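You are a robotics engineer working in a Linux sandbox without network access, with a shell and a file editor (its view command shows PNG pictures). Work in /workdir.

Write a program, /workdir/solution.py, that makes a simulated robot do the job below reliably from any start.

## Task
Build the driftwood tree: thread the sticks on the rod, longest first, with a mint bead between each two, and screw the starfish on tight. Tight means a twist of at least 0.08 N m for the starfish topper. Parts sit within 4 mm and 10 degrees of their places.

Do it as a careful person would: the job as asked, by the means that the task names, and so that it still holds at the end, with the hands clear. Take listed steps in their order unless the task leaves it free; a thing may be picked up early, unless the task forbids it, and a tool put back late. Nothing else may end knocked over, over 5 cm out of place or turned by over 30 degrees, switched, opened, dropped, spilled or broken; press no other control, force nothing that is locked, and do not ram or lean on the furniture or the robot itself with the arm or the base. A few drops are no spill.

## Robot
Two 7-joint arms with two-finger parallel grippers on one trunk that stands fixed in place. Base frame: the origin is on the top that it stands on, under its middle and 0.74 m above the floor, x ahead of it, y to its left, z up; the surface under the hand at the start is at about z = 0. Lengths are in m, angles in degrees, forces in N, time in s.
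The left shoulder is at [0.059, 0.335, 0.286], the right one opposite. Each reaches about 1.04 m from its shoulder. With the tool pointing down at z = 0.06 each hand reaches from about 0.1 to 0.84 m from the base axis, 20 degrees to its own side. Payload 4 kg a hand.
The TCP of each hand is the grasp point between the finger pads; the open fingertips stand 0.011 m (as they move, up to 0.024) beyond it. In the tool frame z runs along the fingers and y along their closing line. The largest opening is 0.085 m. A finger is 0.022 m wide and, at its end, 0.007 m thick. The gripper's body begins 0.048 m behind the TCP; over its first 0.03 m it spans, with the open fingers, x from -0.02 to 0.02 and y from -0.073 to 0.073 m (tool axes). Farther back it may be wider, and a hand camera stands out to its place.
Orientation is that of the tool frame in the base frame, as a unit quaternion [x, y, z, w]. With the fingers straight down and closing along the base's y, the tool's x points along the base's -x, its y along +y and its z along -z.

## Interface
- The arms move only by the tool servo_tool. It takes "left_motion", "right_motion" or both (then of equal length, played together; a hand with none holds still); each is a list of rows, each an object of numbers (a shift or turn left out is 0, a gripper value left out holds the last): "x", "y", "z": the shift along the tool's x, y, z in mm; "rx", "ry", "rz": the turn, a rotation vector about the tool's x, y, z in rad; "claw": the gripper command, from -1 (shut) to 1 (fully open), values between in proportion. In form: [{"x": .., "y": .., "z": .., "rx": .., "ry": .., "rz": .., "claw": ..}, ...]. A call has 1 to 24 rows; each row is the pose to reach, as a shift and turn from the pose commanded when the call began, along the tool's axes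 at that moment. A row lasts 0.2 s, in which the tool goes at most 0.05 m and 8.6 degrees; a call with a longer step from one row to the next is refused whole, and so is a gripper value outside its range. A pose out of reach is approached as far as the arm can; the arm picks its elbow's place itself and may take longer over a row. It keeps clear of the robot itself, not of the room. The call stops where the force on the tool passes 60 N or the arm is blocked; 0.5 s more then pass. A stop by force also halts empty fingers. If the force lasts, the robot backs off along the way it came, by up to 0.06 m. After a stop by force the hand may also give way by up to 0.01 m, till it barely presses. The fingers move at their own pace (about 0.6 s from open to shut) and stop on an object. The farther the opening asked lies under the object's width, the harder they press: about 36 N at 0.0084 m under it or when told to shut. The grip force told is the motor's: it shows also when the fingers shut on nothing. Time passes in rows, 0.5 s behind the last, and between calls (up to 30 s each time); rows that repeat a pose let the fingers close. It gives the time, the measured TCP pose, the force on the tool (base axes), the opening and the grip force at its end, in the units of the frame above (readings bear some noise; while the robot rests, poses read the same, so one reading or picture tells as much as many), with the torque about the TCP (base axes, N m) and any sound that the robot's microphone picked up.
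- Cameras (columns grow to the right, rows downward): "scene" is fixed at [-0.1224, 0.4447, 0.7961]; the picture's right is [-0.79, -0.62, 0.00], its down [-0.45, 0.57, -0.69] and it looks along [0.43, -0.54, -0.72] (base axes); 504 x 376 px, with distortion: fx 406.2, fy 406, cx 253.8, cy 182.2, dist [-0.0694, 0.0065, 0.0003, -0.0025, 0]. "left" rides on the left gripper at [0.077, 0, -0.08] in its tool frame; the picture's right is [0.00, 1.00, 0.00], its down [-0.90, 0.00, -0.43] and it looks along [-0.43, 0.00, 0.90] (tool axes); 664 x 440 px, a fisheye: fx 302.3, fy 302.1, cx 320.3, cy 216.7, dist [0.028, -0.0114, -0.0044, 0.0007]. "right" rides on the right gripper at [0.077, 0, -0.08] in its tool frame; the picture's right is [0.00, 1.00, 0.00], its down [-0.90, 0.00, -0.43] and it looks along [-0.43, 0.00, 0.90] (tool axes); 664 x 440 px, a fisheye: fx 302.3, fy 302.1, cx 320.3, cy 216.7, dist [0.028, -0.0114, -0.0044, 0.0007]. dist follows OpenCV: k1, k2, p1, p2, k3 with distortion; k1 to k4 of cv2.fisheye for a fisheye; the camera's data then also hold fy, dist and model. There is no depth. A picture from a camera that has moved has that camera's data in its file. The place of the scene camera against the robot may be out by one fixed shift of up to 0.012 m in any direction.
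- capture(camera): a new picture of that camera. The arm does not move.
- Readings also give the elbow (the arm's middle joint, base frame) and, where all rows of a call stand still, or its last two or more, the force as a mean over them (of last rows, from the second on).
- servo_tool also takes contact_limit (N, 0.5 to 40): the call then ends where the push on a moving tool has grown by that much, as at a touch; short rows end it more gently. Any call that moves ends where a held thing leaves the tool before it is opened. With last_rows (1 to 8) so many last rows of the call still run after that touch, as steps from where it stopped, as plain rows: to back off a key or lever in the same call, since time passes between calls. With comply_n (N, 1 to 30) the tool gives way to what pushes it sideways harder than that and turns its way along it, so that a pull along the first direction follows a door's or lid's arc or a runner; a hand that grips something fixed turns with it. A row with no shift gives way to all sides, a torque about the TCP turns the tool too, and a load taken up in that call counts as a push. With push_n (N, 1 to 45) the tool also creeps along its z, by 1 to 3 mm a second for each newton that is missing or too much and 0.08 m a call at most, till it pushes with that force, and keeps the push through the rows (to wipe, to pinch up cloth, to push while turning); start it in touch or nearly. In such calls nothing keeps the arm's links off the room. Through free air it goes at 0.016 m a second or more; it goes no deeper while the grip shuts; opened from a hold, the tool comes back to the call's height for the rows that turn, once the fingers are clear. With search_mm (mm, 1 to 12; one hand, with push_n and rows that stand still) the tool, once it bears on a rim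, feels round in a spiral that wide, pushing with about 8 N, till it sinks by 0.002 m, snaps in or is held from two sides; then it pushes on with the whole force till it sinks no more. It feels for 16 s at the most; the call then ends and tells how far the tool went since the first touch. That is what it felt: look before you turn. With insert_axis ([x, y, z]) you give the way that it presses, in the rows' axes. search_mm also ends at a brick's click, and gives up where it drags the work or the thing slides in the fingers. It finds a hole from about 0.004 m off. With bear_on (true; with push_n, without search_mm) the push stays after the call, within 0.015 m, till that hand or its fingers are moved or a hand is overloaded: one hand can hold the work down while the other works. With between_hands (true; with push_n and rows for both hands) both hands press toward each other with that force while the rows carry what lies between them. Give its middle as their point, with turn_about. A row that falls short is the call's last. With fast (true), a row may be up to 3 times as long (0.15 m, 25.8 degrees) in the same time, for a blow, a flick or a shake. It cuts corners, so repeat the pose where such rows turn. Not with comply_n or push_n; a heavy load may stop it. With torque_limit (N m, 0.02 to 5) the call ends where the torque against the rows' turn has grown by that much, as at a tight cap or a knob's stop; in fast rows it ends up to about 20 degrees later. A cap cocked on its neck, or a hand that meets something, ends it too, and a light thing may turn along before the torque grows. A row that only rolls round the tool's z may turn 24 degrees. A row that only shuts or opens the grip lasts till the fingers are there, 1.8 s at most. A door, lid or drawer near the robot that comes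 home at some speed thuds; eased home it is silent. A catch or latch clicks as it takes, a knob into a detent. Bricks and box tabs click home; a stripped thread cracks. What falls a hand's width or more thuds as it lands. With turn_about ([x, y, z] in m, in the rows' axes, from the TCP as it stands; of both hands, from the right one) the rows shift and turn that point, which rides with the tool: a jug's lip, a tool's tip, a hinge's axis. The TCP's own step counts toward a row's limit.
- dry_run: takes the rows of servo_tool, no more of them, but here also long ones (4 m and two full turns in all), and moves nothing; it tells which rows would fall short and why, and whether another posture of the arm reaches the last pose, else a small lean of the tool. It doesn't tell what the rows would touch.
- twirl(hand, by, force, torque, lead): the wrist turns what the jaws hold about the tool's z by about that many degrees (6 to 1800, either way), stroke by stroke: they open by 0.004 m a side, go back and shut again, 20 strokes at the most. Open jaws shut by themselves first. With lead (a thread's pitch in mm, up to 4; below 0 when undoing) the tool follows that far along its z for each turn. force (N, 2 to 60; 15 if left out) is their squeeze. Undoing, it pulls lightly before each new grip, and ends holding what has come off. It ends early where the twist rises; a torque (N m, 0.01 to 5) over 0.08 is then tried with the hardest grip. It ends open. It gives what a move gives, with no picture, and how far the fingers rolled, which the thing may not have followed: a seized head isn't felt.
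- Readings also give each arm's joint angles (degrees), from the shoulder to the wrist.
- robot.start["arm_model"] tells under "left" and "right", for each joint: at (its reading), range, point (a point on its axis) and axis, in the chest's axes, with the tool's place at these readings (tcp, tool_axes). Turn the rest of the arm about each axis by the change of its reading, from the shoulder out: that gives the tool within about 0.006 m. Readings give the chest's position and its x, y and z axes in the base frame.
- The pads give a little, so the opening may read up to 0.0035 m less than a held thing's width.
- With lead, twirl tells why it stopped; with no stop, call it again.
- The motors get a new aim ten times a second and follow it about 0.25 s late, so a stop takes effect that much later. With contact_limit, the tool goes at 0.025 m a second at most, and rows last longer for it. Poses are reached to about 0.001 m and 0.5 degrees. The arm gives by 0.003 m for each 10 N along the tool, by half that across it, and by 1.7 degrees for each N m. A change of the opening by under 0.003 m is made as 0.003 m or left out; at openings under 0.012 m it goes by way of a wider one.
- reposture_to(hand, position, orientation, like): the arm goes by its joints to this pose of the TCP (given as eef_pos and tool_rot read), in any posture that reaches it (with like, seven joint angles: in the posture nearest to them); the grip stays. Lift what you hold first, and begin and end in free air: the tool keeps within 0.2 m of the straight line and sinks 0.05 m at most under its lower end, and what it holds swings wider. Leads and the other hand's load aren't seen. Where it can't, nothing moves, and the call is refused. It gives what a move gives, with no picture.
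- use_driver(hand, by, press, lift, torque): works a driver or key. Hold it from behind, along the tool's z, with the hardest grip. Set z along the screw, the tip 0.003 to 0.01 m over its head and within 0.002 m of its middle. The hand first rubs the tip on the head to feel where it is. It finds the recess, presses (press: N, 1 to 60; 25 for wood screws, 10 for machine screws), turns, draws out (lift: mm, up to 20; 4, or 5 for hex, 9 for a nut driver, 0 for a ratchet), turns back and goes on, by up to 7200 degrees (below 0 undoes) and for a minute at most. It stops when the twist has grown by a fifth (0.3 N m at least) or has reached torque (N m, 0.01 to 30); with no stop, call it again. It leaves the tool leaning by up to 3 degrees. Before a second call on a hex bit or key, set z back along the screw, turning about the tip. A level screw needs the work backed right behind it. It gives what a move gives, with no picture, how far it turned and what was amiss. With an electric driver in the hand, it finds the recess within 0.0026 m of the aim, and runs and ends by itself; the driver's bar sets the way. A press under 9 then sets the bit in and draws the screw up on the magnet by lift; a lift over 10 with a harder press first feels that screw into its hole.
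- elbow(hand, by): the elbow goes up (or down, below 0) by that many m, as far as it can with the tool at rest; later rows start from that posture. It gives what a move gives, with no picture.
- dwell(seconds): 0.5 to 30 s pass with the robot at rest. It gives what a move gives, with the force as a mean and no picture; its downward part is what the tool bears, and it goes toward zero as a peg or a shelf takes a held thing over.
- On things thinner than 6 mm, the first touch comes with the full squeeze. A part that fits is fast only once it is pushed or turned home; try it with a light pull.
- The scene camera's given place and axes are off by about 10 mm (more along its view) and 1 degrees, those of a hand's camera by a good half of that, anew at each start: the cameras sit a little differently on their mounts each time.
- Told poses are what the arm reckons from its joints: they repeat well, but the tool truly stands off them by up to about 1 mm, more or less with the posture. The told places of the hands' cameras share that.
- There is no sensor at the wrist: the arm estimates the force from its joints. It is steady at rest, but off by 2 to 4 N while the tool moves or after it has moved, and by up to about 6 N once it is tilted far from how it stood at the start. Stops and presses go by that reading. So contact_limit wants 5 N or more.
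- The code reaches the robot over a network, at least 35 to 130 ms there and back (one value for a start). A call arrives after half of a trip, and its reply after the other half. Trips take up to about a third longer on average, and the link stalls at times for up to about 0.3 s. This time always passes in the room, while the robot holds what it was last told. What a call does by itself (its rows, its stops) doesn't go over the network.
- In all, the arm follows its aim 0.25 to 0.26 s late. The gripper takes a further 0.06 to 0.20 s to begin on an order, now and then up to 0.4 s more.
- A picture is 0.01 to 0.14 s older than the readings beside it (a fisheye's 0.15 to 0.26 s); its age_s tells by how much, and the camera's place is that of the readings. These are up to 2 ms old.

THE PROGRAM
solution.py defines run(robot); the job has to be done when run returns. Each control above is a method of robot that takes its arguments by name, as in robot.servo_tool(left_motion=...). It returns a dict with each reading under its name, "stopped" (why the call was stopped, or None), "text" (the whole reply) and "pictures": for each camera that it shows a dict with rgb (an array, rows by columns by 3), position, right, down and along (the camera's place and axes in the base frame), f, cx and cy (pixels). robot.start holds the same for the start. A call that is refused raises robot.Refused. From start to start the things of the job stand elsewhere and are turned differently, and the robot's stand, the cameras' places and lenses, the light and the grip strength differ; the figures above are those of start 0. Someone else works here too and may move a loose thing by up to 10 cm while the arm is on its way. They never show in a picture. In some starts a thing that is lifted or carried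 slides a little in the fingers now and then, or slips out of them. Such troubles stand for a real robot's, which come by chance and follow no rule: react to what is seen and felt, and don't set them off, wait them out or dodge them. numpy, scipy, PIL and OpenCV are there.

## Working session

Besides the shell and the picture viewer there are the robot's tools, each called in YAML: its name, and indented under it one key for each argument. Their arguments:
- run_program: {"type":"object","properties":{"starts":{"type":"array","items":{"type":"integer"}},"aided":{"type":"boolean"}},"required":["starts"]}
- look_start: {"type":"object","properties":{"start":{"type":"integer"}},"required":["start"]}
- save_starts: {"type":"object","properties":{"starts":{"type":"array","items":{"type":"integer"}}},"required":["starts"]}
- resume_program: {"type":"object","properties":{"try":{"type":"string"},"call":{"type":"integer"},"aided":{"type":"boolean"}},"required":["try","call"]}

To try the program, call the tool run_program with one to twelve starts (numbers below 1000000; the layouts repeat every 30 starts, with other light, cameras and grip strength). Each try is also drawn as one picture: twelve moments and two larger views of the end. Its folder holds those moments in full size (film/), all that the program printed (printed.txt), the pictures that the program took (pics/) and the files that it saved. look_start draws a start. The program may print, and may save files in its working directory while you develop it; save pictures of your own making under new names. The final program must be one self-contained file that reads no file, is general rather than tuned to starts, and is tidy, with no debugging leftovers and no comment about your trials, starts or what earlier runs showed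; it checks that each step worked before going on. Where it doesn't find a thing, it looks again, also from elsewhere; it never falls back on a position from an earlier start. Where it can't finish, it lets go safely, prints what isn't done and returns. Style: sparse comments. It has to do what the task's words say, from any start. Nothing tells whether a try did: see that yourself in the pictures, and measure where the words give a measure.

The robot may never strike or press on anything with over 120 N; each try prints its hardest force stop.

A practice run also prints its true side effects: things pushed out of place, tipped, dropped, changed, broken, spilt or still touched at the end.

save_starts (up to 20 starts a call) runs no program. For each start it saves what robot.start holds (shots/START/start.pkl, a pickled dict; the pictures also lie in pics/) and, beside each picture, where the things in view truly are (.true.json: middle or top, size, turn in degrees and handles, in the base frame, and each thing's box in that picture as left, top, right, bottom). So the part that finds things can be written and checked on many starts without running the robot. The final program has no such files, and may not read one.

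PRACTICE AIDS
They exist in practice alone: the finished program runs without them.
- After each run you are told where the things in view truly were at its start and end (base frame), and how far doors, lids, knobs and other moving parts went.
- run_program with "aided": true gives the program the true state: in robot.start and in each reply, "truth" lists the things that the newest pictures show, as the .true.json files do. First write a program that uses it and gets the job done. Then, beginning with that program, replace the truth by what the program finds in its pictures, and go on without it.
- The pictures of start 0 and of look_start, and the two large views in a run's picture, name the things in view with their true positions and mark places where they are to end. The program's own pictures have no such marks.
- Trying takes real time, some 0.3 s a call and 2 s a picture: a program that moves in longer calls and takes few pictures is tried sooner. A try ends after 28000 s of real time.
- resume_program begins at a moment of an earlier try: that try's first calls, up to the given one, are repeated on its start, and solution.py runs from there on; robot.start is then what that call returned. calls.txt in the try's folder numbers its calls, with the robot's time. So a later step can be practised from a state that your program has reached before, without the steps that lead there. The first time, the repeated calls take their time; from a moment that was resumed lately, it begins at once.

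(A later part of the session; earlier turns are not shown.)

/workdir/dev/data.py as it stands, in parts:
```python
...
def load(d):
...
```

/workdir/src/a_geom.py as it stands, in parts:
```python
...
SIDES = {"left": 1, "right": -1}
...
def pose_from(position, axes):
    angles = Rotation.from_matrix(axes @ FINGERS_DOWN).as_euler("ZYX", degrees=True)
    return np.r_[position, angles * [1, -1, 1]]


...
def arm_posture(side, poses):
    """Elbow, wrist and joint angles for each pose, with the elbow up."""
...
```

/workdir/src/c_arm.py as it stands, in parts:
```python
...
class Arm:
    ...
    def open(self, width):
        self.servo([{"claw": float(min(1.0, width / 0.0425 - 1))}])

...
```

```bash
cd /workdir && sed -n 1,290p src/e_job.py
```

```text
@dataclass
class Grasp:
    """A way to take a part. held is the part in the tool frame, bite how far inside their edges the pads touch it."""
    arm: Arm
    part: Part
    held: Part
    width: float
    bite: float

    @property
    def pose(self):
        return self.held.carrier(self.part.centre, self.part.axes)


def grips(part, by_tips=False):
    """Where a part can be pinched: the closing line, the spot, the width and how far the pads may reach below."""
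    x, y, _ = part.axes.T
    if part.kind == "starfish":
        found = [(y, part.centre, part.size[1], 0.022)]
        found += [(unit(a - b), (a + b) / 2, np.linalg.norm(a - b) + 0.003, 0.009)
                  for a, b in itertools.combinations(part.tips, 2) if by_tips]
    elif part.kind == "stick":
        found = [(heading(part.yaw + 90), part.centre, STICK_WIDTH, 0.007)]
    else:
        lines = [heading(a) for a in range(0, 180, 15)] if part.upright else [x]
        found = [(line, part.centre, BEAD_WIDTH, 0.01) for line in lines]
    return [(way * line, *more) for line, *more in found for way in (1, -1) if abs(line[2]) < 0.7]


def leans_for(part):
    """Leans at which the rod passes the hand while it holds a part at its place."""
    if part.kind == "starfish":
        return (0,)
    depth = ROD_TOP - part.centre[2]
    return (12, 26, 36, 40)[int(depth > 0.05) + int(depth > 0.108):]


def column(pose, height):
    return np.array([shifted(pose, UP * height * share) for share in (0, 0.2, 0.5, 1)])


def merit(gaps, rooms, enough=0.015):
    if gaps.min() < 0.001 or rooms.min() < 0:
        return -np.inf
    return 2 * min(gaps.min() / enough, 1) + min(rooms.min() / 25, 1)


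def ranked(options):
    return sorted((option for option in options if option[0] > -np.inf), key=lambda option: -option[0])


class Planner:
    """Chooses grasps and places."""

    def __init__(self, bench):
        self.bench = bench

    def vantage(self, arm, target, way, heights):
        """A pose whose camera looks down on a target from a side, or None."""
        bench = self.bench
        for height in heights:
            eye = target + height * UP + 0.08 * heading(way)
            poses = np.array([pose_with(CAMERA_AT, eye, yaw, lean) for yaw in range(0, 360, 15) for lean in range(-35, 11, 15)])
            gaps, rooms = bench.leeway(arm, poses, hand_balls(0.085), bench.obstacles() + arm_boxes(bench.other(arm)))
            aim = tool_axes(poses) @ CAMERA_AXES[:, 2] @ unit(target - eye)
            usable = (gaps > 0.025) & (rooms > 5) & (aim > 0.88)
            if usable.any():
                scores = 10 * aim + np.minimum(rooms / 25, 1) - abs(wrap(poses[:, 3] - arm.pose[3])) / 200
                return poses[usable][scores[usable].argmax()]
        return None

    def grasp(self, arm, part, grip, lean, aside=0.0):
        """The hand on a grip, with its pads' lowest corner just clear of what the part rests on."""
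        line, place, width, reach = grip
        slope = np.degrees(np.arcsin(line[2]))
        give = 5 if part.kind == "starfish" else 15
        tool = turned(bearing(line) - 90, 0, slope - np.clip(slope, -give, give)) @ turned(0, -lean) @ FINGERS_DOWN
        place = place - UP * width / 2 * (abs(line[2]) - abs(tool[2, 1]))
        ground = part.bottom[2] if part.sure else ground_under(place, self.bench.middle)
        reach = np.clip(place[2] - ground - 0.0013 - (width / 2 + 0.007) * abs(tool[2, 1]), 0.005, reach)
        sin, cos = np.sin(np.radians(abs(lean))), np.cos(np.radians(lean))
        least_bite = 0.002 if part.kind == "stick" else 0.0035
        x = max(0.0, PAD_HALF - (reach - least_bite * cos) / (sin + 1e-9)) + aside
        bite = (reach - (PAD_HALF - x) * sin) / cos
        pad = [x if lean >= 0 else -x, 0, finger_tip(width) - bite]
        return Grasp(arm, part, part.in_tool(pose_from(place - tool @ pad, tool)), width, min(bite, PAD_HALF - abs(x)))

    def at_part(self, grasp, boxes):
        own_side = grasp.arm.side * (grasp.part.centre[1] - self.bench.middle[1]) > 0
        balls = hand_balls(grasp.width + SLACK)
        boxes = boxes + [(tip, np.eye(3), [0.003] * 3) for tip in grasp.part.tips]
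        if ground_under(grasp.part.centre, self.bench.middle) < BOARD_TOP:
            boxes.append(self.bench.board())
        return merit(*self.bench.leeway(grasp.arm, column(grasp.pose, HOVER), balls, boxes)) + 0.5 * own_side

    def at_rod(self, goal, boxes):
        """For each arm and lean, how good the hand's headings are that set a part in its place."""
        scores = {}
        for arm, lean, grip in itertools.product(self.bench.arms, leans_for(goal), grips(goal)):
            grasp = self.grasp(arm, goal, grip, lean)
            poses = column(grasp.pose, ROD_TOP + 0.02 - goal.bottom[2])
            score = merit(*self.bench.leeway(arm, poses, hand_balls(grasp.width + SLACK), boxes), enough=0.03)
            scores.setdefault((arm, lean), []).append((score - lean / 100, grasp.pose[3]))
        return scores

    def threadings(self, part, endings, boxes):
        """Ways to bring an upright part onto the rod: merit, grasp and the hand's heading there."""
        for ((arm, lean), ends), grip in itertools.product(endings.items(), grips(part)):
            grasp = self.grasp(arm, part, grip, lean)
            yaw = grasp.pose[3]
            score, end = max((score - abs(wrap(end - yaw)) / 300, end) for score, end in ends)
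            yield score + self.at_part(grasp, boxes), grasp, end

    def shifts(self, part, boxes, leans=range(-60, 51, 5), asides=(-0.006, -0.003, 0, 0.003, 0.006)):
        """Ways to set a part down elsewhere, upright if possible: merit, grasp and the roll that it will rest at."""
        rolls = {"stick": (0, 180), "bead": (0, 180, 90, -90), "starfish": (0, 90, -90)}[part.kind]
        for choice in itertools.product(self.bench.arms, [part], grips(part, by_tips=True), leans, asides):
            grasp = self.grasp(*choice)
            if grasp.bite < 0.0019:
                continue
            balls = hand_balls(grasp.width)
            score = self.at_part(grasp, boxes) + 300 * min(grasp.bite, 0.007) - abs(grasp.pose[4:]) @ [0.01, 0.02]
            for roll in (0,) if part.sure else rolls:
                up = turned(0, 0, roll)[2]
                heights = (balls[:, :3] - grasp.held.centre) @ grasp.held.axes @ up - balls[:, 3] + abs(up) @ part.size / 2
                _, sideways, down = -grasp.held.axes @ up
                if down > 0.4 and heights[balls[:, 2] < -0.06].min() > 0.008:
                    awkward = 4 * (1 - down) ** 2 + abs(sideways) - 400 * min(heights.min(), 0)
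                    yield score - awkward - 4 * (abs(roll) == 90), grasp, roll

    def best_threading(self, parts, goal):
        bench = self.bench
        endings = self.at_rod(goal, bench.surroundings(parts[0]))
        return ranked(option for part in parts for option in
                      self.threadings(part, endings, bench.obstacles(part, finished=goal.kind == "starfish")))[:1]

    def best_shift(self, parts):
        unlike = {}
        for _, grasp, roll in ranked(option for part in parts for option in self.shifts(part, self.bench.obstacles(part))):
            unlike.setdefault((grasp.arm, roll, *np.round(grasp.pose[3:] / 20)), (grasp, roll))
        for grasp, roll in list(unlike.values())[:40]:
            if self.resting_place(grasp.arm, grasp.held, grasp.width, roll, grasp.part):
                return grasp, roll
        return None

    def blockers(self, part):
        """The loose parts without any one of which a hand could get at this one."""
        return [other for other in self.bench.loose if other is not part and np.linalg.norm(other.centre - part.centre) < 0.12
                and ranked(self.shifts(part, self.bench.obstacles(part, other), range(-45, 46, 15), (0,)))]

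    def resting_place(self, arm, held, width, roll, instead_of=None):
        """The held part on a free spot of the board from where it can be taken further, or None."""
        bench = self.bench
        boxes, later = (bench.obstacles(instead_of, finished=finished) for finished in (False, held.kind == "starfish"))
        hand_rooms = [(part.centre + 0.1 * UP, turned(part.yaw), (0.06, 0.16 if part.kind == "stick" else 0.06, 0.14))
                      for part in bench.loose if part is not instead_of]
        height = abs(turned(0, 0, roll)[2]) @ held.size
        spots = grid([*bench.middle, BOARD_TOP + height / 2], 0.1, 0.28, 0.02).reshape(-1, 3)
        options = []
        for axes in (turned(yaw, 0, roll) for yaw in range(0, 360, 15)):
            balls = replace(held, centre=np.zeros(3), axes=axes).balls + np.pad(spots, ((0, 0), (0, 1)))[:, None]
            poses = held.carrier(np.zeros(3), axes) + np.pad(spots, ((0, 0), (0, 3)))
            free = box_gaps(balls, later + hand_rooms)
            usable = (free > 0.008) & (joint_room(arm_posture(arm.side, poses)[2]) > 0)
            if usable.any():
                gaps, rooms = np.min([bench.leeway(arm, poses[usable] + [0, 0, lift, 0, 0, 0], hand_balls(width + SLACK), boxes)
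                                      for lift in (0, HOVER)], 0)
                scores = np.clip([free[usable] / 0.06, gaps / 0.02, rooms / 15], 0, 1).prod(0)
                options += [(score, place, axes) for score, place in zip(scores, spots[usable]) if score > 0.04]
        np.random.default_rng(0).shuffle(options)
        endings = self.at_rod(next(part for part in bench.places[bench.built:] if part.size == held.size), [bench.leaflet])
        places = []
        for score, place, axes in ranked(options)[:300]:
            part = replace(held, centre=place, axes=axes, sure=False)
            onward = self.threadings(part, endings, later) if part.upright else self.shifts(part, boxes, (-45, 45), (0,))
            places += [(2 * score + option[0], part) for option in ranked(onward)[:1]]
            if len(places) == 24:
                break
        return ranked(places)[0][1] if places else None


class Job:
    def __init__(self, robot):
        self.link = Link(robot)
        self.arms = [Arm(self.link, name) for name in SIDES]
        self.bench = Bench(self.arms)
        self.planner = Planner(self.bench)
        self.rounds = 0

    # Looking

    def look(self, arm):
        return arm.look().balance(self.bench.middle)

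    def find_bench(self):
        for arm in self.arms:
            x, y, z = arm.pose[:3]
            arm.line(np.array([x, y, max(z, 0.35), 15 * arm.side, 0, 0]))
        for x, y, z in ((0.33, 0.22, 0.36), (0.36, 0.17, 0.42), (0.3, 0.27, 0.44)):
            views = []
            for arm in self.arms:
                arm.line(np.array([x, y * arm.side, z, 90 * arm.side, -25, 0]))
                arm.raise_elbow()
                views.append(arm.look())
            feet = [foot for foot in map(find_foot, views) if foot is not None]
            if feet:
                self.bench.middle = np.mean(feet, 0)[:2]
                views = [view.balance(self.bench.middle) for view in views]
                self.bench.leaflet = find_leaflet(views, self.bench.middle)
                return views
        raise Trouble("the slate foot is nowhere to be seen")

    def circle_rod(self, arm):
        self.clear_for(arm)
        views = []
        for yaw, lean, way in ((70, -15, -90), (110, -25, 0), (140, -8, 180), (190, -15, 90)):
            place = np.r_[self.bench.middle, ROD_TOP + 0.135] + 0.015 * heading(way * arm.side)
            self.bench.travel(arm, pose_with(CAMERA_AT, place, yaw * arm.side, lean))
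            views.append(self.look(arm))
        return views

    def get_bearings(self):
        views = self.find_bench()
        for arm in reversed(self.arms):
            views += self.circle_rod(arm)
            calibrate(arm, [view for view in views if view.arm is arm])
            self.bench.middle = arm.rod.copy()
        self.bench.leaflet = find_leaflet(views, self.bench.middle)
        self.take_stock(views)

    def survey(self, arm, target, ways, heights):
        self.clear_for(arm)
        views = []
        for way in ways:
            pose = self.planner.vantage(arm, target, way, heights)
            if pose is not None:
                self.bench.travel(arm, pose)
                arm.open(0.085)
                views.append(self.look(arm))
        return views

    def look_round(self):
        self.rounds += 1
        ways = 130 + 50 * self.rounds + np.array([0, 120, 240])
        views = [view for arm in self.arms for view in
                 self.survey(arm, np.r_[self.bench.middle + [0.04, 0.19 * arm.side], 0], ways, (0.42, 0.47))]
        with contextlib.suppress(Trouble):
            leaflet = find_leaflet(views, self.bench.middle)
            TRACE("note", self, "leaflet", np.round(1000 * (leaflet[0] - self.bench.leaflet[0])), round(1000 * (leaflet[2][1] - self.bench.leaflet[2][1])))
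            if abs(leaflet[2][1] - self.bench.leaflet[2][1]) < 0.03:
                self.bench.leaflet = leaflet
        self.take_stock(views)

    def looks(self, views, kind):
        """Each view with a mask of the known things that could hide such a part or pass for one."""
        bench = self.bench
        boxes = [padded(part) for part in bench.loose if part.sure] + bench.tree() + bench.fixtures()
        return [(view, view.clear_of(boxes + [bench.leaflet] * (kind == "stick"))) for view in views]

    def take_stock(self, views):
        """Finds the loose parts: by their holes, and those that show none by their colour."""
        bench = self.bench
        before, bench.loose = [part for part in bench.loose if part.sure], []
        missing = bench.places[bench.built:]
        sightings = [(unit(view.origin - part.centre)[2], part) for view in views
                     for part in flat_parts(view, bench.middle, bench.middle - [0.02, 0], 0.19, 0.44)]
        for _, part in ranked(sightings):
            for known in before:
                if known.kind == part.kind and np.linalg.norm(known.centre - part.centre) < 0.004 and not part.sure:
                    part = known
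            taken = [other.box for other in bench.loose] + bench.tree() + [bench.leaflet]
            wanted = [goal for goal in missing if goal.size == part.size]
            if part.sure and wanted and not bench.doubted(part) and box_gaps(np.r_[part.centre, 0.004][None, None], taken)[0] > 0:
                bench.loose.append(part)
                missing.remove(wanted[0])
        for goal in {goal.kind: goal for goal in reversed(missing)}.values():
            looks = self.looks(views, goal.kind)
            part = spot(goal, looks, bench.middle, bench.leaflet)
            if part:
                part, misfit = outline(part, looks, bench.middle)
                bench.loose.append(replace(part, sure=part.sure and misfit < 0.35 and not bench.doubted(part)))
        TRACE("stock", self)

    def inspect(self, part):
        """Measures from close by how a part lies that is not sure."""
        bench = self.bench
        ways, heights = np.arange(45, 405, 90) + 20 * self.rounds, (0.2, 0.27, 0.34)
        arm = max(self.arms, key=lambda arm: arm.side * part.centre[1] + sum(
            self.planner.vantage(arm, part.centre, way, heights) is not None for way in ways))
        views = self.survey(arm, part.centre, ways, heights)
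```

```bash
cd /workdir && sed -n 291,541p src/e_job.py; cat src/z_debug.py; cat dev/drops.txt; cat dev/o.sh dev/lg.py dev/off.py dev/ed.py
```

```text
        found, misfit = outline(part, self.looks(views, part.kind), bench.middle)
        if misfit > 0.8:
            raise Trouble(f"the {part.kind} can't be made out")
        part.centre, part.axes, part.sure = found.centre, found.axes, found.sure
        TRACE("inspected", self, arm, part)

    def find_again(self, arm, part):
        view = self.look(arm)
        if part.kind == "starfish" or not part.sure:
            look = (view, view.unhidden) if part.sure else self.looks([view], part.kind)[0]
            found, misfit = fit_outline(part, [sight_of(part, *look)], guesses=[[1, 1, 1]], placing=lambda x: (
                part.centre + np.r_[x[:2], 0] / 1000, turned(x[2]) @ part.axes))
            TRACE("note", self, "misfit", round(misfit, 2), np.round(1000 * (found.centre - part.centre), 1))
            near = [found] if misfit < 0.8 else []
        else:
            near = flat_parts(view, self.bench.middle, part.centre[:2], 0.02, 0.02, part.size[0])
        near = [found for found in near if found.kind == part.kind and np.linalg.norm(found.centre - part.centre) < 0.01]
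        if not near:
            raise Trouble(f"the {part.kind} is no longer where it was")
        if part.sure:
            part.centre, part.axes = near[0].centre, turned(wrap(near[0].yaw - part.yaw, 180)) @ part.axes
        TRACE("found", self, arm, part)

    # Moving

    def park(self, arm):
        goal = np.array([0.38, self.bench.middle[1] + 0.45 * arm.side, 0.26, 90 * arm.side, 0, 0])
        if np.linalg.norm(arm.pose[:3] - goal[:3]) > 0.02:
            self.bench.travel(arm, goal)
            arm.raise_elbow()

    def clear_for(self, arm):
        self.park(self.bench.other(arm))

    def pick(self, grasp):
        arm, part = grasp.arm, grasp.part
        self.clear_for(arm)
        hover = shifted(grasp.pose, UP * HOVER)
        arm.open(grasp.width + SLACK)
        self.bench.travel(arm, hover)
        self.bench.doubts.append(part.centre)
        self.find_again(arm, part)
        try:
            arm.lower(grasp.pose, ((0.02, 0.008, 12), (0.005, 0.004, 8), (0, 0.0015, 8)))
            if arm.pose[2] > grasp.pose[2] + 0.004 or (part.sure and not still_there(self.look(arm), part)):
                raise Trouble(f"the {part.kind} is not between the fingers")
            held = part.in_tool(arm.pose)
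            arm.shut()
            TRACE("note", self, "shut", arm.width, np.round(1000 * (arm.pose - grasp.pose)[:3], 1))
            if abs(arm.width - grasp.width) > (0.005 if part.sure or part.kind == "starfish" else grasp.width - 0.01):
                arm.open(grasp.width + SLACK)
                raise Trouble(f"the fingers missed the {part.kind}")
            arm.load = replace(grasp.held, centre=held.centre * [1, 0, 1] + grasp.held.centre * [0, 1, 0])
            self.bench.loose.remove(part)
            self.bench.doubts.clear()
        finally:
            arm.line(hover, stride=0.015)
        TRACE("held", self, arm)
        arm.check_grip()

    def put_down(self, arm, roll=0):
        part = self.planner.resting_place(arm, arm.load, arm.width, roll)
        if part is None:
            raise Trouble(f"there is no room for the {arm.load.kind}")
        goal = arm.load.carrier(part.centre, part.axes)
        self.bench.travel(arm, shifted(goal, UP * HOVER))
        arm.lower(goal, ((0.012, 0.005, 10), (-0.008, 0.001, 6)))
        TRACE("put", self, arm)
        arm.let_go()
        arm.line(shifted(goal, UP * HOVER), stride=0.015)

    # Building

    def make_handy(self, goal):
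        """Plans how a part gets to its place; if need be, it is first set down somewhere else."""
        for _ in range(4):
            parts = [part for part in self.bench.loose if part.size == goal.size]
            if not parts:
                raise Trouble(f"the next {goal.kind} is not in view")
            if not any(part.sure for part in parts):
                self.inspect(parts[0])
            parts = [part for part in parts if part.sure] or parts
            plans = self.planner.best_threading(parts, goal) if parts[0].sure else []
            if plans:
                return plans[0]
            shift = self.planner.best_shift(parts) or self.planner.best_shift(self.planner.blockers(parts[0]))
            if shift is None:
                break
            grasp, roll = shift
            TRACE("note", self, "RESCUE", grasp.part.kind, grasp.part.size[0], grasp.arm.name, np.round(grasp.pose[3:]), round(grasp.width, 3), "roll", roll)
            self.pick(grasp)
            self.put_down(grasp.arm, roll)
            self.look_round()
        raise Trouble(f"no hand can bring the {goal.kind} to the rod")

    def bring_to_rod(self):
        """Holds the next part over the rod. Returns the arm and its pose with the part in place."""
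        goal = self.bench.places[self.bench.built]
        score, grasp, yaw = self.make_handy(goal)
        TRACE("note", self, "PLAN", self.bench.built, grasp.part.kind, round(score, 2), grasp.arm.name, np.round([*grasp.pose[3:5], yaw]), self.link.state["time"])
        arm, axes = grasp.arm, turned(yaw - grasp.pose[3]) @ grasp.part.axes
        self.pick(grasp)
        home = arm.load.carrier(np.r_[arm.rod, goal.centre[2]], axes)
        try:
            self.bench.travel(arm, shifted(home, UP * (ROD_TOP + 0.02 - goal.bottom[2])))
        except Trouble:
            # What slips right over the rod may well be on it.
            if not arm.slipped or np.linalg.norm(arm.pose[:2] - home[:2]) > 0.008:
                raise
        TRACE("held", self, arm)
        return arm, home

    def regain(self, arm, seats, width):
        """Feels down the rod for a part that left the fingers over it."""
        for seat in seats:
            if arm.pose[2] > seat[2] - 0.004:
                arm.open(0.06)
                arm.lower(seat, ((0.008, 0.008, 10), (0, 0.001, 6)))
                arm.open(width - 0.009)
                if arm.width > width - 0.004:
                    return True
        return False

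    def add_layer(self):
        arm, home = self.bring_to_rod()
        kind, width = arm.load.kind, arm.width
        depth = ROD_TOP - arm.load.in_room(home).bottom[2]
        seat = home.copy()
        try:
            for _ in range(6):
                if arm.slipped and not self.regain(arm, [shifted(seat, UP * (depth - STUD)), seat], width):
                    arm.load = None
                    raise Trouble(f"the {kind} slipped out of the fingers")
                stopped = arm.lower(seat, ((depth + 0.006, 0.003, 8), (depth - STUD - 0.005, 0.0015, 6),
                                           (0.008, 0.008, 10), (-0.008, 0.001, 6)))
                TRACE("note", self, "lowered", "tip %.1f seat %.1f" % (1000 * (arm.pose[2] - home[2] - depth), 1000 * (arm.pose[2] - home[2])), arm.reading("wrist_force"))
                if arm.slipped:
                    continue
                if not stopped or arm.pose[2] < seat[2] + 0.005:
                    break
                arm.feel_for_hole(6)
                seat[:2] = arm.pose[:2]
                TRACE("note", self, "search", np.round((arm.pose[:3] - home[:3] - UP * depth) @ turned(home[3]) * 1000, 1), arm.reading("wrist_force"))
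                if np.linalg.norm(seat - home) > 0.009:
                    raise Trouble(f"the {kind} missed the rod")
            TRACE("held", self, arm)
            if abs(arm.pose[2] - home[2]) > 0.007:
                raise Trouble(f"the {kind} did not come to rest at its height")
            arm.let_go()
            self.bench.built += 1
        finally:
            arm.line(shifted(seat, UP * (depth + 0.02)))

    def seat_starfish(self, arm, home):
        """Brings the socket over the rod's end: it then sits lower than it does on its rim."""
        arm.check_grip()
        rim = arm.touch(shifted(home, 0.0055 * tool_axes(home)[:, 1]), 0.009)
        sunk = rim - arm.touch(home, 0.009)
        TRACE("note", self, "rim %.1f sunk %.1f" % (1000 * (rim - home[2]), 1000 * sunk))
        for _ in range(2):
            if sunk < 0.002:
                arm.feel_for_hole(6)
                TRACE("note", self, "search", np.round((arm.pose[:3] - [*home[:2], rim]) @ turned(home[3]) * 1000, 1), arm.reading("wrist_force"))
                sunk = rim - arm.touch(arm.pose, 0.002)
                TRACE("note", self, "sunk %.1f" % (1000 * sunk))
        TRACE("held", self, arm)
        if not 0.002 <= sunk < 0.0055:
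            raise Trouble("the starfish did not go onto the rod")

    def tighten(self, arm):
        """Gives the starfish half turns until its twist stops the hand twice in a row."""
        turn, stopped = 0, False
        while turn < 360 * STUD / PITCH:
            yaw = arm.pose[3]
            room = wrap(yaw - STROKE_ENDS[arm.name] - 90) + 90
            if stopped:
                if arm.screw(20, stride=1.5):
                    TRACE("note", self, "tight", turn, wrap(yaw - arm.pose[3]))
                    return turn
                stopped = False
            elif room > 15:
                stopped = arm.screw(min(room, 180), stride=7.5)
                TRACE("note", self, "stroke", round(turn), stopped, np.round(arm.pose * [1000, 1000, 1000, 1, 1, 1], 1), arm.reading("wrist_force"), arm.reading("joint angles")[6])
            else:
                arm.open(0.08)
                arm.follow(steps(arm.pose, np.r_[arm.rod, arm.pose[2], yaw + 180, 0, 0], 0.01, 7.6))
                arm.shut()
                if abs(arm.width - STAR_SIZE[1]) > 0.004:
                    raise Trouble("the starfish did not stay on the rod")
                continue
            turn += wrap(yaw - arm.pose[3] - 90) + 90
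        raise Trouble("the starfish turns without getting tight")

    def top_off(self):
        arm, home = self.bring_to_rod()
        try:
            self.seat_starfish(arm, home)
            arm.load = None
            if self.tighten(arm) < 360 * 0.7 * (ROD_TOP - 0.003 - self.bench.places[-2].top[2]) / PITCH:
                raise Trouble("the starfish jams above the top stick")
            self.bench.built += 1
        finally:
            if arm.load is None:
                arm.open(0.08)
            arm.line(shifted(arm.pose, UP * HOVER))

    def insist(self, step):
        """Does a step; after a trouble it frees the hands, looks round and begins the step anew."""
        for tries_left in reversed(range(TRIES)):
            try:
                if tries_left < TRIES - 1:
                    self.free_hands()
                    self.look_round()
                return step()
            except Trouble as trouble:
                TRACE("note", self, "TROUBLE", trouble)
                if not tries_left:
                    raise

    def free_hands(self):
        for arm in self.arms:
            if arm.load is not None:
                arm.shut()
                if not arm.slipped:
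                    self.put_down(arm)
            arm.load = None

    def build(self):
        bench = self.bench
        # The starfish must not stand where the branches will cover it.
        self.insist(lambda: self.make_handy(bench.places[-1]))
        while bench.built < len(bench.places) - 1:
            self.insist(self.add_layer)
        self.insist(self.top_off)

    def run(self):
        try:
            self.get_bearings()
            self.build()
            print("The tree is built and the starfish is tight.")
        except Trouble as trouble:
            layers = 2 * len(STICK_LENGTHS) - 1
            print(f"Not done: {layers - self.bench.built} of {layers} sticks and beads, and the starfish, because {trouble}.")
        if self.bench.leaflet is not None:
            for step in (self.free_hands, *(functools.partial(self.park, arm) for arm in self.arms)):
                with contextlib.suppress(Trouble):
                    step()


def run(robot):
    Job(robot).run()


import pickle, traceback
class Spy:
    def __init__(s, robot):
        s.r = robot; s.start = robot.start; s.Refused = robot.Refused; s.count = 0; s.log = []
        s.seen = robot.start.get("truth", []); s.everything = list(s.seen)
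        s.keep("start", {}, robot.start)
    def keep(s, name, kw, o):
        rec = {k: v for k, v in o.items() if k != "pictures"}
        rec["pictures"] = {c: {k: v for k, v in p.items() if k != "rgb"} for c, p in o.get("pictures", {}).items()}
        rec.update(wall=time.time(), n=s.count, call=name, args=kw, where=[f.name for f in traceback.extract_stack()[-9:-2]])
        s.log.append(rec)
    def __getattr__(s, name):
        def f(**kw):
            s.count += 1
            where = [f.name for f in traceback.extract_stack()]
            how = DROPS.get(s.job.bench.built)
            key = [k for k in kw if k.endswith("_motion")]
            if how and key and "follow" in where and any(a.load is not None for a in s.job.arms) and "pick" not in where and "make_handy" not in where:
                how[0] -= 1
                if how[0] < 0:
                    del DROPS[s.job.bench.built]
                    rows = kw[key[0]]
                    s.r.servo_tool(**{**kw, key[0]: rows[:max(1, int(len(rows) * how[1]))]})
                    s.r.servo_tool(**{key[0]: [{"claw": 0.6}] * 2})
                    o = dict(s.r.servo_tool(**{key[0]: [{"claw": -1 if how[2] else -0.75}] * 2}), stopped="FAKE the held thing left the tool")
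                    s.count += 2; s.keep(name, kw, o); print("  #%d DROP" % s.count, where[-6:-3])
                    return o
            o = getattr(s.r, name)(**kw)
            s.keep(name, kw, o)
            if name == "capture":
                s.seen = o.get("truth", []); s.everything += s.seen
            for l in o.get("text", "").split("\n"):
                if l.startswith("heard") or ("search_mm" in kw and not l.startswith(("left", "right", "chest", "time"))): print("   #%d" % s.count, l)
            return o
        return f
DROPS, RESUME, FAKE = {}, None, None
def TRACE(what, job, arm=None, part=None, *more):
    if what == "fit":
        print("  fit", arm.kind, np.round(arm.centre * 1000, 1), np.round(Rotation.from_matrix(arm.axes).as_euler("ZYX", degrees=True)), arm.sure, "misfit %.2f" % part); return
    spy = job.link.robot
    if what == "note":
        print("  #%d" % spy.count, arm, "" if part is None else part, *more); return
    if arm and part is None:
        if arm.load is None: return
        part = arm.load.in_room(arm.pose)
    if what == "stock":
        print("  #%d stock" % spy.count, " ".join("%s%d(%d,%d%s)" % (p.kind[:3], p.size[0] * 1000, *(p.centre[:2] - job.bench.middle) * 1000, "" if p.sure else ",T%d" % np.degrees(np.arccos(p.axes[2, 2]))) for p in sorted(job.bench.loose, key=lambda p: p.size[0])))
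        return
    T = [t for t in spy.log[-1].get("truth", []) if part.kind in t["name"]]
    feet = [t for t in spy.everything if "foot" in t["name"]]
    if not T or not feet:
        return
    t = min(T, key=lambda t: np.linalg.norm(t["centre"] - part.centre))
    e = (t["centre"] - part.centre + np.r_[arm.rod - feet[0]["centre"][:2], 0]) @ turned(arm.pose[3])
    print("  #%d %s: true-est" % (spy.count, what), np.round(e * 1000, 1), "yaw", "-" if part.kind == "bead" else round(wrap(t["yaw"] - part.yaw, 180)), "tilt", t["tilt"])
def setup(job):
    if RESUME:
        def bearings():
            b = job.bench; b.middle, b.leaflet, b.built, arms = pickle.loads(RESUME)
            for a, (a.mount, a.rod, a.board_tone) in zip(job.arms, arms): pass
            job.look_round()
        job.get_bearings = bearings
    if FAKE: FAKE(job)
_run = run
def run(robot):
    np.set_printoptions(suppress=True, linewidth=200)
    spy = Spy(robot)
    import io, contextlib
    buf = io.StringIO()
    try:
        with contextlib.redirect_stdout(buf):
            try:
                spy.job = job = Job(spy)
                setup(job)
                job.run()
            except Exception:
                print("CRASH", traceback.format_exc())
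    finally:
        pickle.dump(spy.log, open("log.pkl", "wb"))
        open("out.txt", "w").write(buf.getvalue())
        print("\n".join(l[:150] for l in buf.getvalue().split("\n")[-3:]))

def FAKE(job):
    rng = np.random.default_rng(int(1e4 * job.link.state["left_eef_pos"][0]))
    for k in rng.choice(11, 4, replace=False):
        DROPS[int(k)] = [int(rng.choice([0, 0, 0, 1, 2, 3])), float(rng.uniform(0.05, 0.8)), rng.random() < 0.5]
    if rng.random() < 0.7: DROPS[11] = [0, float(rng.uniform(0.05, 0.5)), True]
    print(DROPS)
#!/bin/bash
# o.sh run pattern
for d in /workdir/runs/$1*; do echo "== $(basename $d)"; grep -v '^  File\|^    [a-z^~r_]' $d/out.txt | grep -E "${2:-.}" | sed 's/the force on the tool changed/F/; s/true-est//; s/ [tT]he force on the tool change//' | cut -c1-${3:-200}; done
import pickle,sys,numpy as np
exec(open('/workdir/src/a_geom.py').read())
np.set_printoptions(suppress=True,linewidth=220,precision=3)
L=pickle.load(open(sys.argv[1]+'/log.pkl','rb')); a,b=int(sys.argv[2]),int(sys.argv[3]); key=sys.argv[4] if len(sys.argv)>4 else None
h='left'
for l in L:
    A=l['args']
    if 'left_motion' in A: h='left'
    if 'right_motion' in A: h='right'
    if not a<=l['n']<=b: continue
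    s=f"{l['n']} {l['call'][:5]} {'/'.join(l['where'][-5:-2])}"
    if h+'_eef_pos' in l:
        p=pose_from(l[h+'_eef_pos'],Rotation.from_quat(l[h+'_tool_rot']).as_matrix())
        s+=f" {h[0]} t{l['time']} n{len(A.get(h+'_motion',[]))} {np.round(p[:3]*1000,1)} {np.round(p[3:]).astype(int)} w{l[h+'_width']*1000:.1f} F{l[h+'_wrist_force']}"
        if key in (None,'J'): s+=f" J{np.round(l[h+'_joint angles']).astype(int)}"
        if l['stopped']: s+=' '+l['stopped'][:90]
        s+=' '+' '.join(x[:110] for x in l['text'].split('\n') if not x.startswith(('left_','right_','chest','time','left joints','right joints','stopped')))
    if key and key!='J':
        for t in l.get('truth',[]):
            if key in t['name'] or key==str(t['size'][0]): s+=f" T{t['centre']} {t['yaw']} {t['tilt']}"
    print(s)
import sys
from data import *
exec(src("a","b","c","d","e")); exec(src("z").split("_run = run")[0])
def job_of(d):
    d=glob.glob('/workdir/runs/'+d.replace('_','_start'))[0]
    C=load(d); L=pickle.load(open(d+'/log.pkl','rb'))
    class R: start=L[0]; count=0
    job=Job(R); b=job.bench; arms={a.name:a for a in job.arms}; V={}
    T=layout(d); b.middle=np.array(named(T,'foot')[0]['centre'][:2])
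    for r in C:
        job.link.state=r; V[r['n']]=View(pic(r),arms[r['cam']]).balance(b.middle); V[r['n']].rec=r
    first=[v for v in V.values() if 'get_bearings' in v.rec['where']]
    for a in reversed(job.arms): calibrate(a,[v for v in first if v.arm is a]); b.middle=a.rod.copy()
    b.leaflet=find_leaflet(first,b.middle)
    return job,V,first,L
def sub(f,a,b):
    f='/workdir/src/'+f; s=open(f).read(); assert a in s,(f,a); open(f,'w').write(s.replace(a,b))
def rep(f,a,b,new):
    f='/workdir/src/'+f; s=open(f).read(); i=s.index(a); open(f,'w').write(s[:i]+new+(s[s.index(b,i+1):] if b else ''))
A,B,C,D,E,Z='a_geom.py','b_see.py','c_arm.py','d_bench.py','e_job.py','z_debug.py'
```

```bash
cd /workdir && ls runs | tail -12; dev/o.sh 022_start88 . 220 | tail -70
```

```text
019_start63
019_start78
019_start80
020_start63
021_start62
021_start65
021_start78
021_start80
022_start73
022_start82
022_start87
022_start88
  fit starfish [282.5 -79.4  44. ] [175.   0.   0.] True misfit 0.17
  #27 stock bea22(38,-240) bea22(94,-210) bea22(57,-167) bea22(93,-271) bea22(38,-295) sta54(14,-110) sti65(32,149) sti90(-20,-235) sti115(-84,199) sti140(89,204) sti165(-80,-215) sti190(-24,214)
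  #27 RESCUE starfish 0.054 right [175.  -0.   0.] 0.016 roll 0
  #31 misfit 0.04 [-0.3 -0.2  0. ]
  #31 found:  [-0.8  0.1  0. ] yaw 0 tilt 0
  #36 shut 0.016 [ 0.3 -0.  -0.4]
  #37 held:  [-0.9 -0.6  0.5] yaw 0 tilt 1
  #40 put:  [-0.9 -0.1  0.3] yaw 1 tilt 1
  #63 leaflet [-1.  0.  0.] -2
  fit starfish [367.5 -47.9  44. ] [32.  0.  0.] True misfit 0.19
  #63 stock bea22(93,-270) bea22(38,-240) bea22(57,-167) bea22(39,-295) bea22(94,-210) sta54(99,-79) sti65(32,149) sti90(-20,-235) sti115(-85,199) sti140(90,205) sti165(-80,-215) sti190(-25,214)
  #63 PLAN 0 stick 4.64 left [93. 36. 98.] 133.2
  #67 found:  [-0.3 -0.3  0.5] yaw -2 tilt 0
  #72 shut 0.0239 [-0.1 -0.4 -0.3]
  #73 held:  [-0.   0.7  0.5] yaw -2 tilt 1
  #74 held:  [0.5 0.6 1.2] yaw -2 tilt 0
  #78 lowered tip -167.0 seat -1.0 [ 1.5 -0.3  2.9]
  #78 held:  [-1.3  0.3  2.5] yaw 0 tilt 0
  #80 PLAN 1 bead 6.14 right [120.  36. 120.] 180.2
  #86 found:  [-0.4  0.3  0. ] yaw - tilt 0
  #91 shut 0.0216 [ 0.3 -0.4  0.6]
  #92 held:  [ 0.2 -0.1 -0.1] yaw - tilt 1
  #93 held:  [-0.4  0.1  0.8] yaw - tilt 1
  #97 lowered tip -153.0 seat 0.0 [ 0.1 -0.1  5.2]
  #97 held:  [-0.7  0.3 -0. ] yaw - tilt 1
  #99 PLAN 2 stick 4.29 right [ -91.   36. -114.] 223.2
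  #103 found:  [ 0.4 -1.8  0.5] yaw -2 tilt 0
  #108 shut 0.0239 [-0.1  0.5  0.1]
  #109 held:  [ -4.2  37.4 -69.5] yaw 4 tilt 180
  #109 TROUBLE the stick slipped out of the fingers
  #130 leaflet [ 0. -2. -0.] -4
  fit starfish [367.3 -47.9  44. ] [31.  0.  0.] True misfit 0.17
  fit stick [ 223.5 -183.8   20.7] [91. -2. 64.] False misfit 0.28
  #130 stock bea22(94,-211) bea22(39,-295) bea22(57,-168) bea22(94,-271) sta54(99,-79) sti65(33,149) sti115(-84,199) sti140(89,204) sti165(-44,-214,T63)
  fit stick [ 223.5 -181.5   21.2] [ 91.  -0. -32.] False misfit 0.30
  #143 inspected:  [-1.3 -0.8 -2.2] yaw 2 tilt 180
  #143 RESCUE stick 0.165 right [-89.  25.  -0.] 0.025 roll 0
  #146 misfit 0.2 [0.2 7.7 0. ]
  #146 found:  [ 0.4  1.4 -2.2] yaw 2 tilt 180
  #149 TROUBLE the stick is not between the fingers
  #170 leaflet [-0.  4.  0.] 1
  fit starfish [367.  -48.4  44. ] [31.  0.  0.] True misfit 0.17
  fit stick [ 223.6 -186.5   23.2] [91.  3. 63.] False misfit 0.35
  #170 stock bea22(39,-295) bea22(94,-270) bea22(57,-167) bea22(93,-210) sta54(99,-79) sti65(32,149) sti115(-84,199) sti140(89,204) sti165(-44,-217,T62)
  fit stick [ 223.5 -181.7   22. ] [ 91.   1. -35.] False misfit 0.30
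  #183 inspected:  [-1.3 -0.6 -3. ] yaw 2 tilt 180
  #183 RESCUE stick 0.165 right [-89.  25.   0.] 0.025 roll 0
  #186 misfit 0.2 [-0.  10.6  0. ]
  #186 TROUBLE the stick is no longer where it was
  #207 leaflet [ 0. -2. -0.] 4
  fit starfish [367.4 -47.8  44. ] [31.  0.  0.] True misfit 0.16
  fit stick [149.7  56.8  11.7] [ 90.  -0. -37.] False misfit 0.08
  #207 stock bea22(94,-210) bea22(94,-270) bea22(57,-167) bea22(39,-295) sta54(99,-78) sti65(32,150) sti90(-16,-235) sti115(-85,200) sti140(89,204) sti165(-118,25,T36)
  fit stick [150.2  55.8  23.5] [ 90. -14. -95.] False misfit 0.22
  #218 inspected:  [-88.5  81.6  35.5] yaw 8 tilt 0
  #218 TROUBLE no hand can bring the stick to the rod
  #238 leaflet [ 0. -1.  0.] -2
  fit starfish [367.3 -48.   44. ] [31.  0.  0.] True misfit 0.16
  fit stick [ 223.8 -185.1   22.4] [91.  2. 63.] False misfit 0.36
  #238 stock bea22(39,-295) bea22(94,-210) bea22(57,-167) bea22(94,-270) sta54(99,-79) sti65(32,150) sti115(-84,200) sti140(89,205) sti165(-44,-216,T62)
  fit stick [ 223.6 -181.5   19.5] [ 91.  -0. -28.] False misfit 0.29
  #251 inspected:  [-0.7  1.1 -0.5] yaw 2 tilt 180
  #251 RESCUE stick 0.165 right [-89.  20.  -0.] 0.025 roll 0
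  #254 misfit 0.21 [ 1. -1.  0.]
  #254 found:  [ 0.3  1.3 -0.5] yaw 2 tilt 180
  #257 TROUBLE the stick is not between the fingers
  #258 TROUBLE the right hand was stopped: stopped in row 8 (right hand): the arm was blocked (upper arm on something outside); the commanded pose is now the measured one
  #259 TROUBLE the right hand was stopped: stopped in row 2 (right hand): the arm was blocked (upper arm on something outside); the commanded pose is now the measured one
  #260 TROUBLE the right hand was stopped: stopped in row 2 (right hand): the arm was blocked (upper arm on something outside); the commanded pose is now the measured one
Not done: 9 of 11 sticks and beads, and the starfish, because the right hand was stopped: stopped in row 2 (right hand): the arm was blocked (upper arm on something outside); the commanded pose is now the measured one.
```

```bash
cd /workdir && cat dev/data.py dev/sc.py dev/crop.py; python3 - <<'E'
import pickle,glob,numpy as np
for d in sorted(glob.glob('runs/02[12]*')):
    L=pickle.load(open(d+'/log.pkl','rb'))
    R=[l for l in L if 'right_elbow' in l]
    e=np.array([l['right_elbow'] for l in R]); j=np.array([l['right_joint angles'] for l in R]); jl=np.array([l['left_joint angles'] for l in R]); el=np.array([l['left_elbow'] for l in R])
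    foot=[t for l in L for t in l.get('truth',[]) if 'foot' in t['name']][0]['centre']
    print(d,'mid y',foot[1],'R elbow y min',e[:,1].min(),'J3',j[:,2].min(),j[:,2].max(),'L elbow y max',el[:,1].max(),jl[:,2].min(),jl[:,2].max(),'repost',sum(l['call']=='reposture_to' for l in L))
E
```

```text
import pickle,glob,numpy as np,cv2,os
def load(d):
    L=pickle.load(open(d+'/log.pkl','rb'))
    files=[f for f in sorted(glob.glob(d+'/pics/*.png'),key=lambda f:int(os.path.basename(f).split('_')[0])) if not os.path.basename(f).startswith('000_')]
    caps=[]; last=None
    for l in L:
        if l['call']=='capture':
            c=l['args']['camera']; r=dict(last); r.update({k:v for k,v in l.items() if v is not None}); r['cam']=c
            caps.append(r)
        else: last=l
    assert len(files)==len(caps),(len(files),len(caps))
    for r,f in zip(caps,files): r['file']=f
    return caps
def pic(r):
    p=dict(r['pictures'][r['cam']]); p['rgb']=cv2.imread(r['file'])[...,::-1].copy(); return p
def mont(ims,cols,out='/workdir/view/a.png'):
    h=max(i.shape[0] for i in ims); w=max(i.shape[1] for i in ims); rows=-(-len(ims)//cols)
    m=np.zeros((h*rows,w*cols,3),np.uint8)
    for k,i in enumerate(ims):
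        i=np.clip(i,0,255).astype(np.uint8)
        if i.ndim==2: i=np.dstack([i]*3)
        m[h*(k//cols):h*(k//cols)+i.shape[0],w*(k%cols):w*(k%cols)+i.shape[1]]=i
    cv2.imwrite(out,m[...,::-1])
import json
def layout(d):
    s=int(d.rstrip('/').split('start')[-1])%30; T={}
    for f in glob.glob(f'/workdir/shots/{s}/pics/*.true.json'):
        for t in json.load(open(f))['things']: T[tuple(t['centre'])]=t
    return list(T.values())
def named(T,k): return [t for t in T if k in t['name']]
class FakeArm:
    def __init__(s,name): s.name=name; s.mount=np.zeros(6); s.width=0.085; s.board_tone=np.zeros(3); s.rod=None
def src(*names): return ''.join(open(f).read() for n in names for f in sorted(glob.glob(f'/workdir/src/{n}*.py')))
np.set_printoptions(suppress=True,linewidth=220,precision=2)
import pickle,sys,glob,numpy as np
exec(open('/workdir/src/a_geom.py').read())
np.set_printoptions(suppress=True,linewidth=220,precision=3)
for d in sys.argv[1:]:
    d=glob.glob('/workdir/runs/'+d.replace('_','_start'))[0]; print(d)
    L=pickle.load(open(d+'/log.pkl','rb')); h='left'; last=''
    for l in L:
        A=l['args']
        if 'left_motion' in A: h='left'
        if 'right_motion' in A: h='right'
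        if not ({'top_off','screw_on','stroke'}&set(l['where'])) or 'bring_to_rod' in l['where'] or h+'_eef_pos' not in l: continue
        p=pose_from(l[h+'_eef_pos'],Rotation.from_quat(l[h+'_tool_rot']).as_matrix())
        T=[t for t in l.get('truth',[]) if 'star' in t['name']]; F=[t for t in l.get('truth',[]) if 'foot' in t['name']]
        s=f"{l['n']} {l['call'][:5]} z{p[2]*1000:.1f} y{p[3]:.0f} w{l[h+'_width']*1000:.1f} Tz{l[h+'_torque'][2]:.2f} "+(f"*{T[0]['centre'][2]} {T[0]['yaw']} t{T[0]['tilt']}" if T else '')+(f" foot{F[0]['yaw']}" if F else '')+(' STOP' if l['stopped'] else '')
        if 'torque_limit' in A: print(last); last=''
        if l['call']!='dwell': last+=s+' | '
        else: last+=f"({l[h+'_torque'][2]:.2f}) "
    print(last)
import sys; sys.path.insert(0,'/workdir/dev')
from data import *
# usage: crop.py cols half scale cx cy run:n ...
cols,half,scale,cx,cy=int(sys.argv[1]),int(sys.argv[2]),float(sys.argv[3]),int(sys.argv[4]),int(sys.argv[5])
ims=[]; cache={}
for a in sys.argv[6:]:
    d,ns=a.split(':'); d=glob.glob('/workdir/runs/'+d.replace('_','_start'))[0]
    C=cache.setdefault(d,None) or load(d); cache[d]=C
    for n in ns.split(','):
        r=[c for c in C if c['n']==int(n)][0]; im=pic(r)['rgb']
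        if half: im=im[max(0,cy-half):cy+half,max(0,cx-half):cx+half]
        im=cv2.resize(im,None,fx=scale,fy=scale,interpolation=cv2.INTER_CUBIC if scale>1 else cv2.INTER_AREA)
        cv2.putText(im,a.split(':')[0]+'#'+n,(4,14),0,0.5,(255,0,0),1); ims.append(im)
mont(ims,cols)
runs/021_start62 mid y 0.08 R elbow y min -0.3711 J3 -31.5 26.2 L elbow y max 0.4611 -109.8 44.0 repost 6
runs/021_start65 mid y 0.03 R elbow y min -0.4009 J3 -40.9 26.9 L elbow y max 0.403 -61.0 35.3 repost 2
runs/021_start78 mid y 0.03 R elbow y min -0.5039 J3 -117.1 91.0 L elbow y max 0.3691 -149.1 20.1 repost 6
runs/021_start80 mid y 0.03 R elbow y min -0.413 J3 -40.6 41.2 L elbow y max 0.4029 -51.4 26.3 repost 5
runs/022_start73 mid y -0.02 R elbow y min -0.627 J3 -142.1 70.3 L elbow y max 0.6491 -52.6 84.8 repost 11
runs/022_start82 mid y 0.08 R elbow y min -0.3932 J3 -130.8 33.8 L elbow y max 0.476 -73.5 29.9 repost 9
runs/022_start87 mid y 0.13 R elbow y min -0.3409 J3 -18.5 32.0 L elbow y max 0.591 -60.0 79.6 repost 5
runs/022_start88 mid y 0.03 R elbow y min -0.581 J3 -134.7 91.2 L elbow y max 0.6541 -110.8 72.7 repost 9
```

```bash
cd /workdir && cat > dev/j3.py <<'E'
import pickle,sys,glob,numpy as np
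exec(open('/workdir/src/a_geom.py').read())
np.set_printoptions(suppress=True,linewidth=220,precision=3)
thr=float(sys.argv[2]) if len(sys.argv)>2 else 25
for d in sorted(glob.glob('/workdir/runs/'+sys.argv[1].replace('_','_start')+'*')):
    print(d)
    L=[l for l in pickle.load(open(d+'/log.pkl','rb')) if 'right_elbow' in l]
    for a,b in zip(L,L[1:]):
        for h,s in SIDES.items():
            ja,jb=np.array(a[h+'_joint angles']),np.array(b[h+'_joint angles'])
            if abs(jb[2]-ja[2])>thr:
                P=[pose_from(l[h+'_eef_pos'],Rotation.from_quat(l[h+'_tool_rot']).as_matrix()) for l in (a,b)]
                m=arm_posture(s,np.array(P))[2]
                f=lambda p: str(np.round(p*[1000,1000,1000,1,1,1]).astype(int))
                print(b['n'],b['call'][:4],'/'.join(b['where'][-5:-3]),h[0],f(P[0]),'->',f(P[1]),np.round(ja).astype(int),'->',np.round(jb).astype(int),'model',np.round(m[1]).astype(int),'dt %.1f'%(b['time']-a['time']))
E
python3 dev/j3.py 022_88 25 | cut -c1-260
```

```text
/workdir/runs/022_start88
3 serv find_bench/line l [402 222 350  15   0   0] -> [329 219 360  90 -25   0] [-40  24 -84  90  24  87 121] -> [-102   14 -111  106  -12   76   84] model [ -4  -5   0 107 -25  81  98] dt 3.2
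4 repo run/get_bearings l [329 219 360  90 -25   0] -> [330 219 360  90 -25   0] [-102   14 -111  106  -12   76   84] -> [ -8  -5  -3 107 -26  81  99] model [ -4  -5   0 107 -25  81  99] dt 5.6
7 repo run/get_bearings r [ 330 -221  359  -90  -25    1] -> [ 330 -221  359  -90  -25    0] [-43  -6 -33 106 -28  83 104] -> [-10  -5  -4 107 -26  81 101] model [ -5  -5   0 107 -25  81 100] dt 2.5
18 serv park/travel r [211  34 256 170 -15   0] -> [ 381 -419  259  -90    0    0] [  66   15  -16  102   21   66 -101] -> [ 98 -26  91 110  28  71  74] model [-16   7   0 109   0  65 106] dt 6.9
19 repo circle_rod/clear_for r [ 381 -419  259  -90    0    0] -> [ 381 -419  259  -90    0    0] [ 98 -26  91 110  28  71  74] -> [-13   6   3 109   0  64 106] model [-15   7   0 109   0  64 105] dt 5.7
20 serv circle_rod/travel l [380 490 261  90   0   0] -> [287  65 254  70 -15   0] [-16  10  13 105  -2  66 120] -> [ 19   7 -19 113 -14  57  79] model [ 37   6   0 113 -17  58  82] dt 3.1
24 serv circle_rod/travel l [271  64 248 110 -25   0] -> [203  72 263 140  -8   0] [ 18  -5 -20 129 -25  37  49] -> [  2  -5 -57 118  -2  57 -18] model [ 65  -4   0 119   4  57 -27] dt 2.7
28 serv park/travel l [ 216   36  256 -170  -15    0] -> [379 482 259  90   0   0] [  29   11  -54  111   26   66 -104] -> [-11   9  18 106  -3  65 119] model [-26   9   0 106   0  65 116] dt 24.3
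43 serv park/travel r [ 368  -49  117 -150    0    0] -> [ 380 -419  260  -90    0    0] [ 32  30 -13 108   9  44 -21] -> [-63  13 -57 108  12  66  92] model [-15   7   0 109   0  65 105] dt 3.0
44 repo survey/clear_for r [ 380 -419  260  -90    0    0] -> [ 380 -418  260  -90    0    0] [-63  13 -57 108  12  66  92] -> [-17   7  -1 109   0  65 105] model [-15   7   0 109   0  65 105] dt 3.2
61 serv survey/travel r [ 344 -246  310 -105  -35    0] -> [ 336 -132  319 -105  -20    0] [-14  -4   6 121 -37  71 110] -> [ -7  -4 -25 111 -21  63  65] model [ 21  -4   0 112 -19  62  61] dt 2.2
82 repo pick/clear_for l [381 481 260  90   0   0] -> [382 482 260  90   0   0] [  5  10  36 106  -6  66 123] -> [-24   9   1 105   0  65 116] model [-25   9   0 105   0  65 115] dt 2.4
111 repo survey/clear_for r [ 380 -419  260  -90    0    0] -> [ 380 -419  260  -90    0    0] [-43   8 -31 108   5  65 101] -> [-19   6  -4 109   0  65 106] model [-16   6   0 109   0  65 106] dt 2.2
141 serv survey/travel r [ 181 -203  204  120   -5    0] -> [ 254 -141  133  135   -5    0] [-53 -45 -54 135 -32  74 -44] -> [-74 -43 -88 130 -47  59 -32] model [  50   12    0  132    8   37 -101] dt 1.9
145 serv pick/travel r [ 254 -141  134  135   -5    0] -> [ 224 -179  110  -88   25    0] [-73 -43 -88 131 -47  59 -32] -> [ -85  -34 -127  126  -10   51   57] model [ 60  25   0 127  16  51  18] dt 5.1
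151 repo survey/clear_for r [ 381 -419  261  -90    0    0] -> [ 381 -419  261  -90    0    0] [-145  -14 -114  107  -14   67  126] -> [-18   6  -2 109   0  65 106] model [-16   6   0 109   0  65 106] dt 6.4
165 serv survey/travel r [ 313 -253  309 -120  -35    0] -> [ 347 -147  319 -120  -20    0] [-22 -14   2 129 -37  67 100] -> [-26  -8 -40 113 -22  60  54] model [ 21  -7   0 114 -15  57  45] dt 2.2
185 serv pick/travel r [ 240 -131  137  150   -5    0] -> [ 224 -179  111  -89   25    0] [-69 -39 -89 132 -45  55 -22] -> [ -84  -34 -126  126  -11   50   57] model [ 61  25   0 127  17  51  18] dt 4.8
188 repo survey/clear_for r [ 380 -419  259  -90    0    0] -> [ 380 -419  259  -90    0    0] [-145  -15 -114  107  -15   68  127] -> [-20   7  -5 108   1  65 105] model [-16   7   0 109   0  65 106] dt 6.4
195 serv survey/travel l [296 313 310 135 -35   0] -> [207 213 318 135 -20   0] [-24 -20  14 132 -33  66  95] -> [-28 -38 -17 128 -28  79  62] model [ 31 -33   0 128  -5  65  15] dt 2.2
205 serv survey/travel r [ 296 -123  318 -105  -20    0] -> [ 234 -215  310 -105  -35    0] [ -4 -10 -25 116 -23  63  63] -> [  0 -23  15 133 -31  71 100] model [-24 -21   0 133 -36  78 110] dt 2.0
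209 serv survey/travel l [380 481 260  90   0   0] -> [182  77 144 -30  10   0] [-25  10   0 105   0  66 116] -> [ 28  13 -50 135  32  34 107] model [ 72   7   0 137  14  29 126] dt 4.6
228 serv park/travel l [250 154 319 165 -20   0] -> [381 481 259  90   0   0] [ 57 -18  -2 122  15  62 -49] -> [ 99 -52  73 107  49  93  58] model [-25  10   0 105   0  65 115] dt 3.8
229 repo survey/clear_for l [381 481 259  90   0   0] -> [382 482 259  90   0   0] [ 99 -52  73 107  49  93  58] -> [-23  10   3 105   0  65 116] model [-25  10   0 105   0  65 115] dt 6.2
236 serv survey/travel r [ 247 -153  319  -90  -20    0] -> [ 285 -253  310 -120  -35    0] [ 17 -14  -3 120 -21  69  77] -> [  6 -22  23 132 -30  62  89] model [-30 -18   0 131 -38  71 104] dt 2.5
243 serv survey/travel r [ 179 -183  206 -141   -5    0] -> [ 143 -190  206  120   -5    0] [ 34 -13 -15 138  -3  50  -7] -> [   8  -15  -44  135   -7   58 -108] model [  66  -10    0  136    4   57 -129] dt 3.9
249 serv survey/travel r [ 254 -171  136  120   -5    0] -> [ 206 -182  158 -135   10    0] [   8   15  -44  133   24   40 -130] -> [-14  28 -79 130  29  58 -39] model [ 46   8   0 132   0  50  -1] dt 4.7
258 serv park/travel r [ 223 -181  110  -89   20    0] -> [ 328 -336  212  -89    7    0] [ 10  44 -71 129  48  69 -23] -> [ -58   42 -103  123   46   80   26] model [  7   2   0 124   9  54  79] dt 2.8
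```

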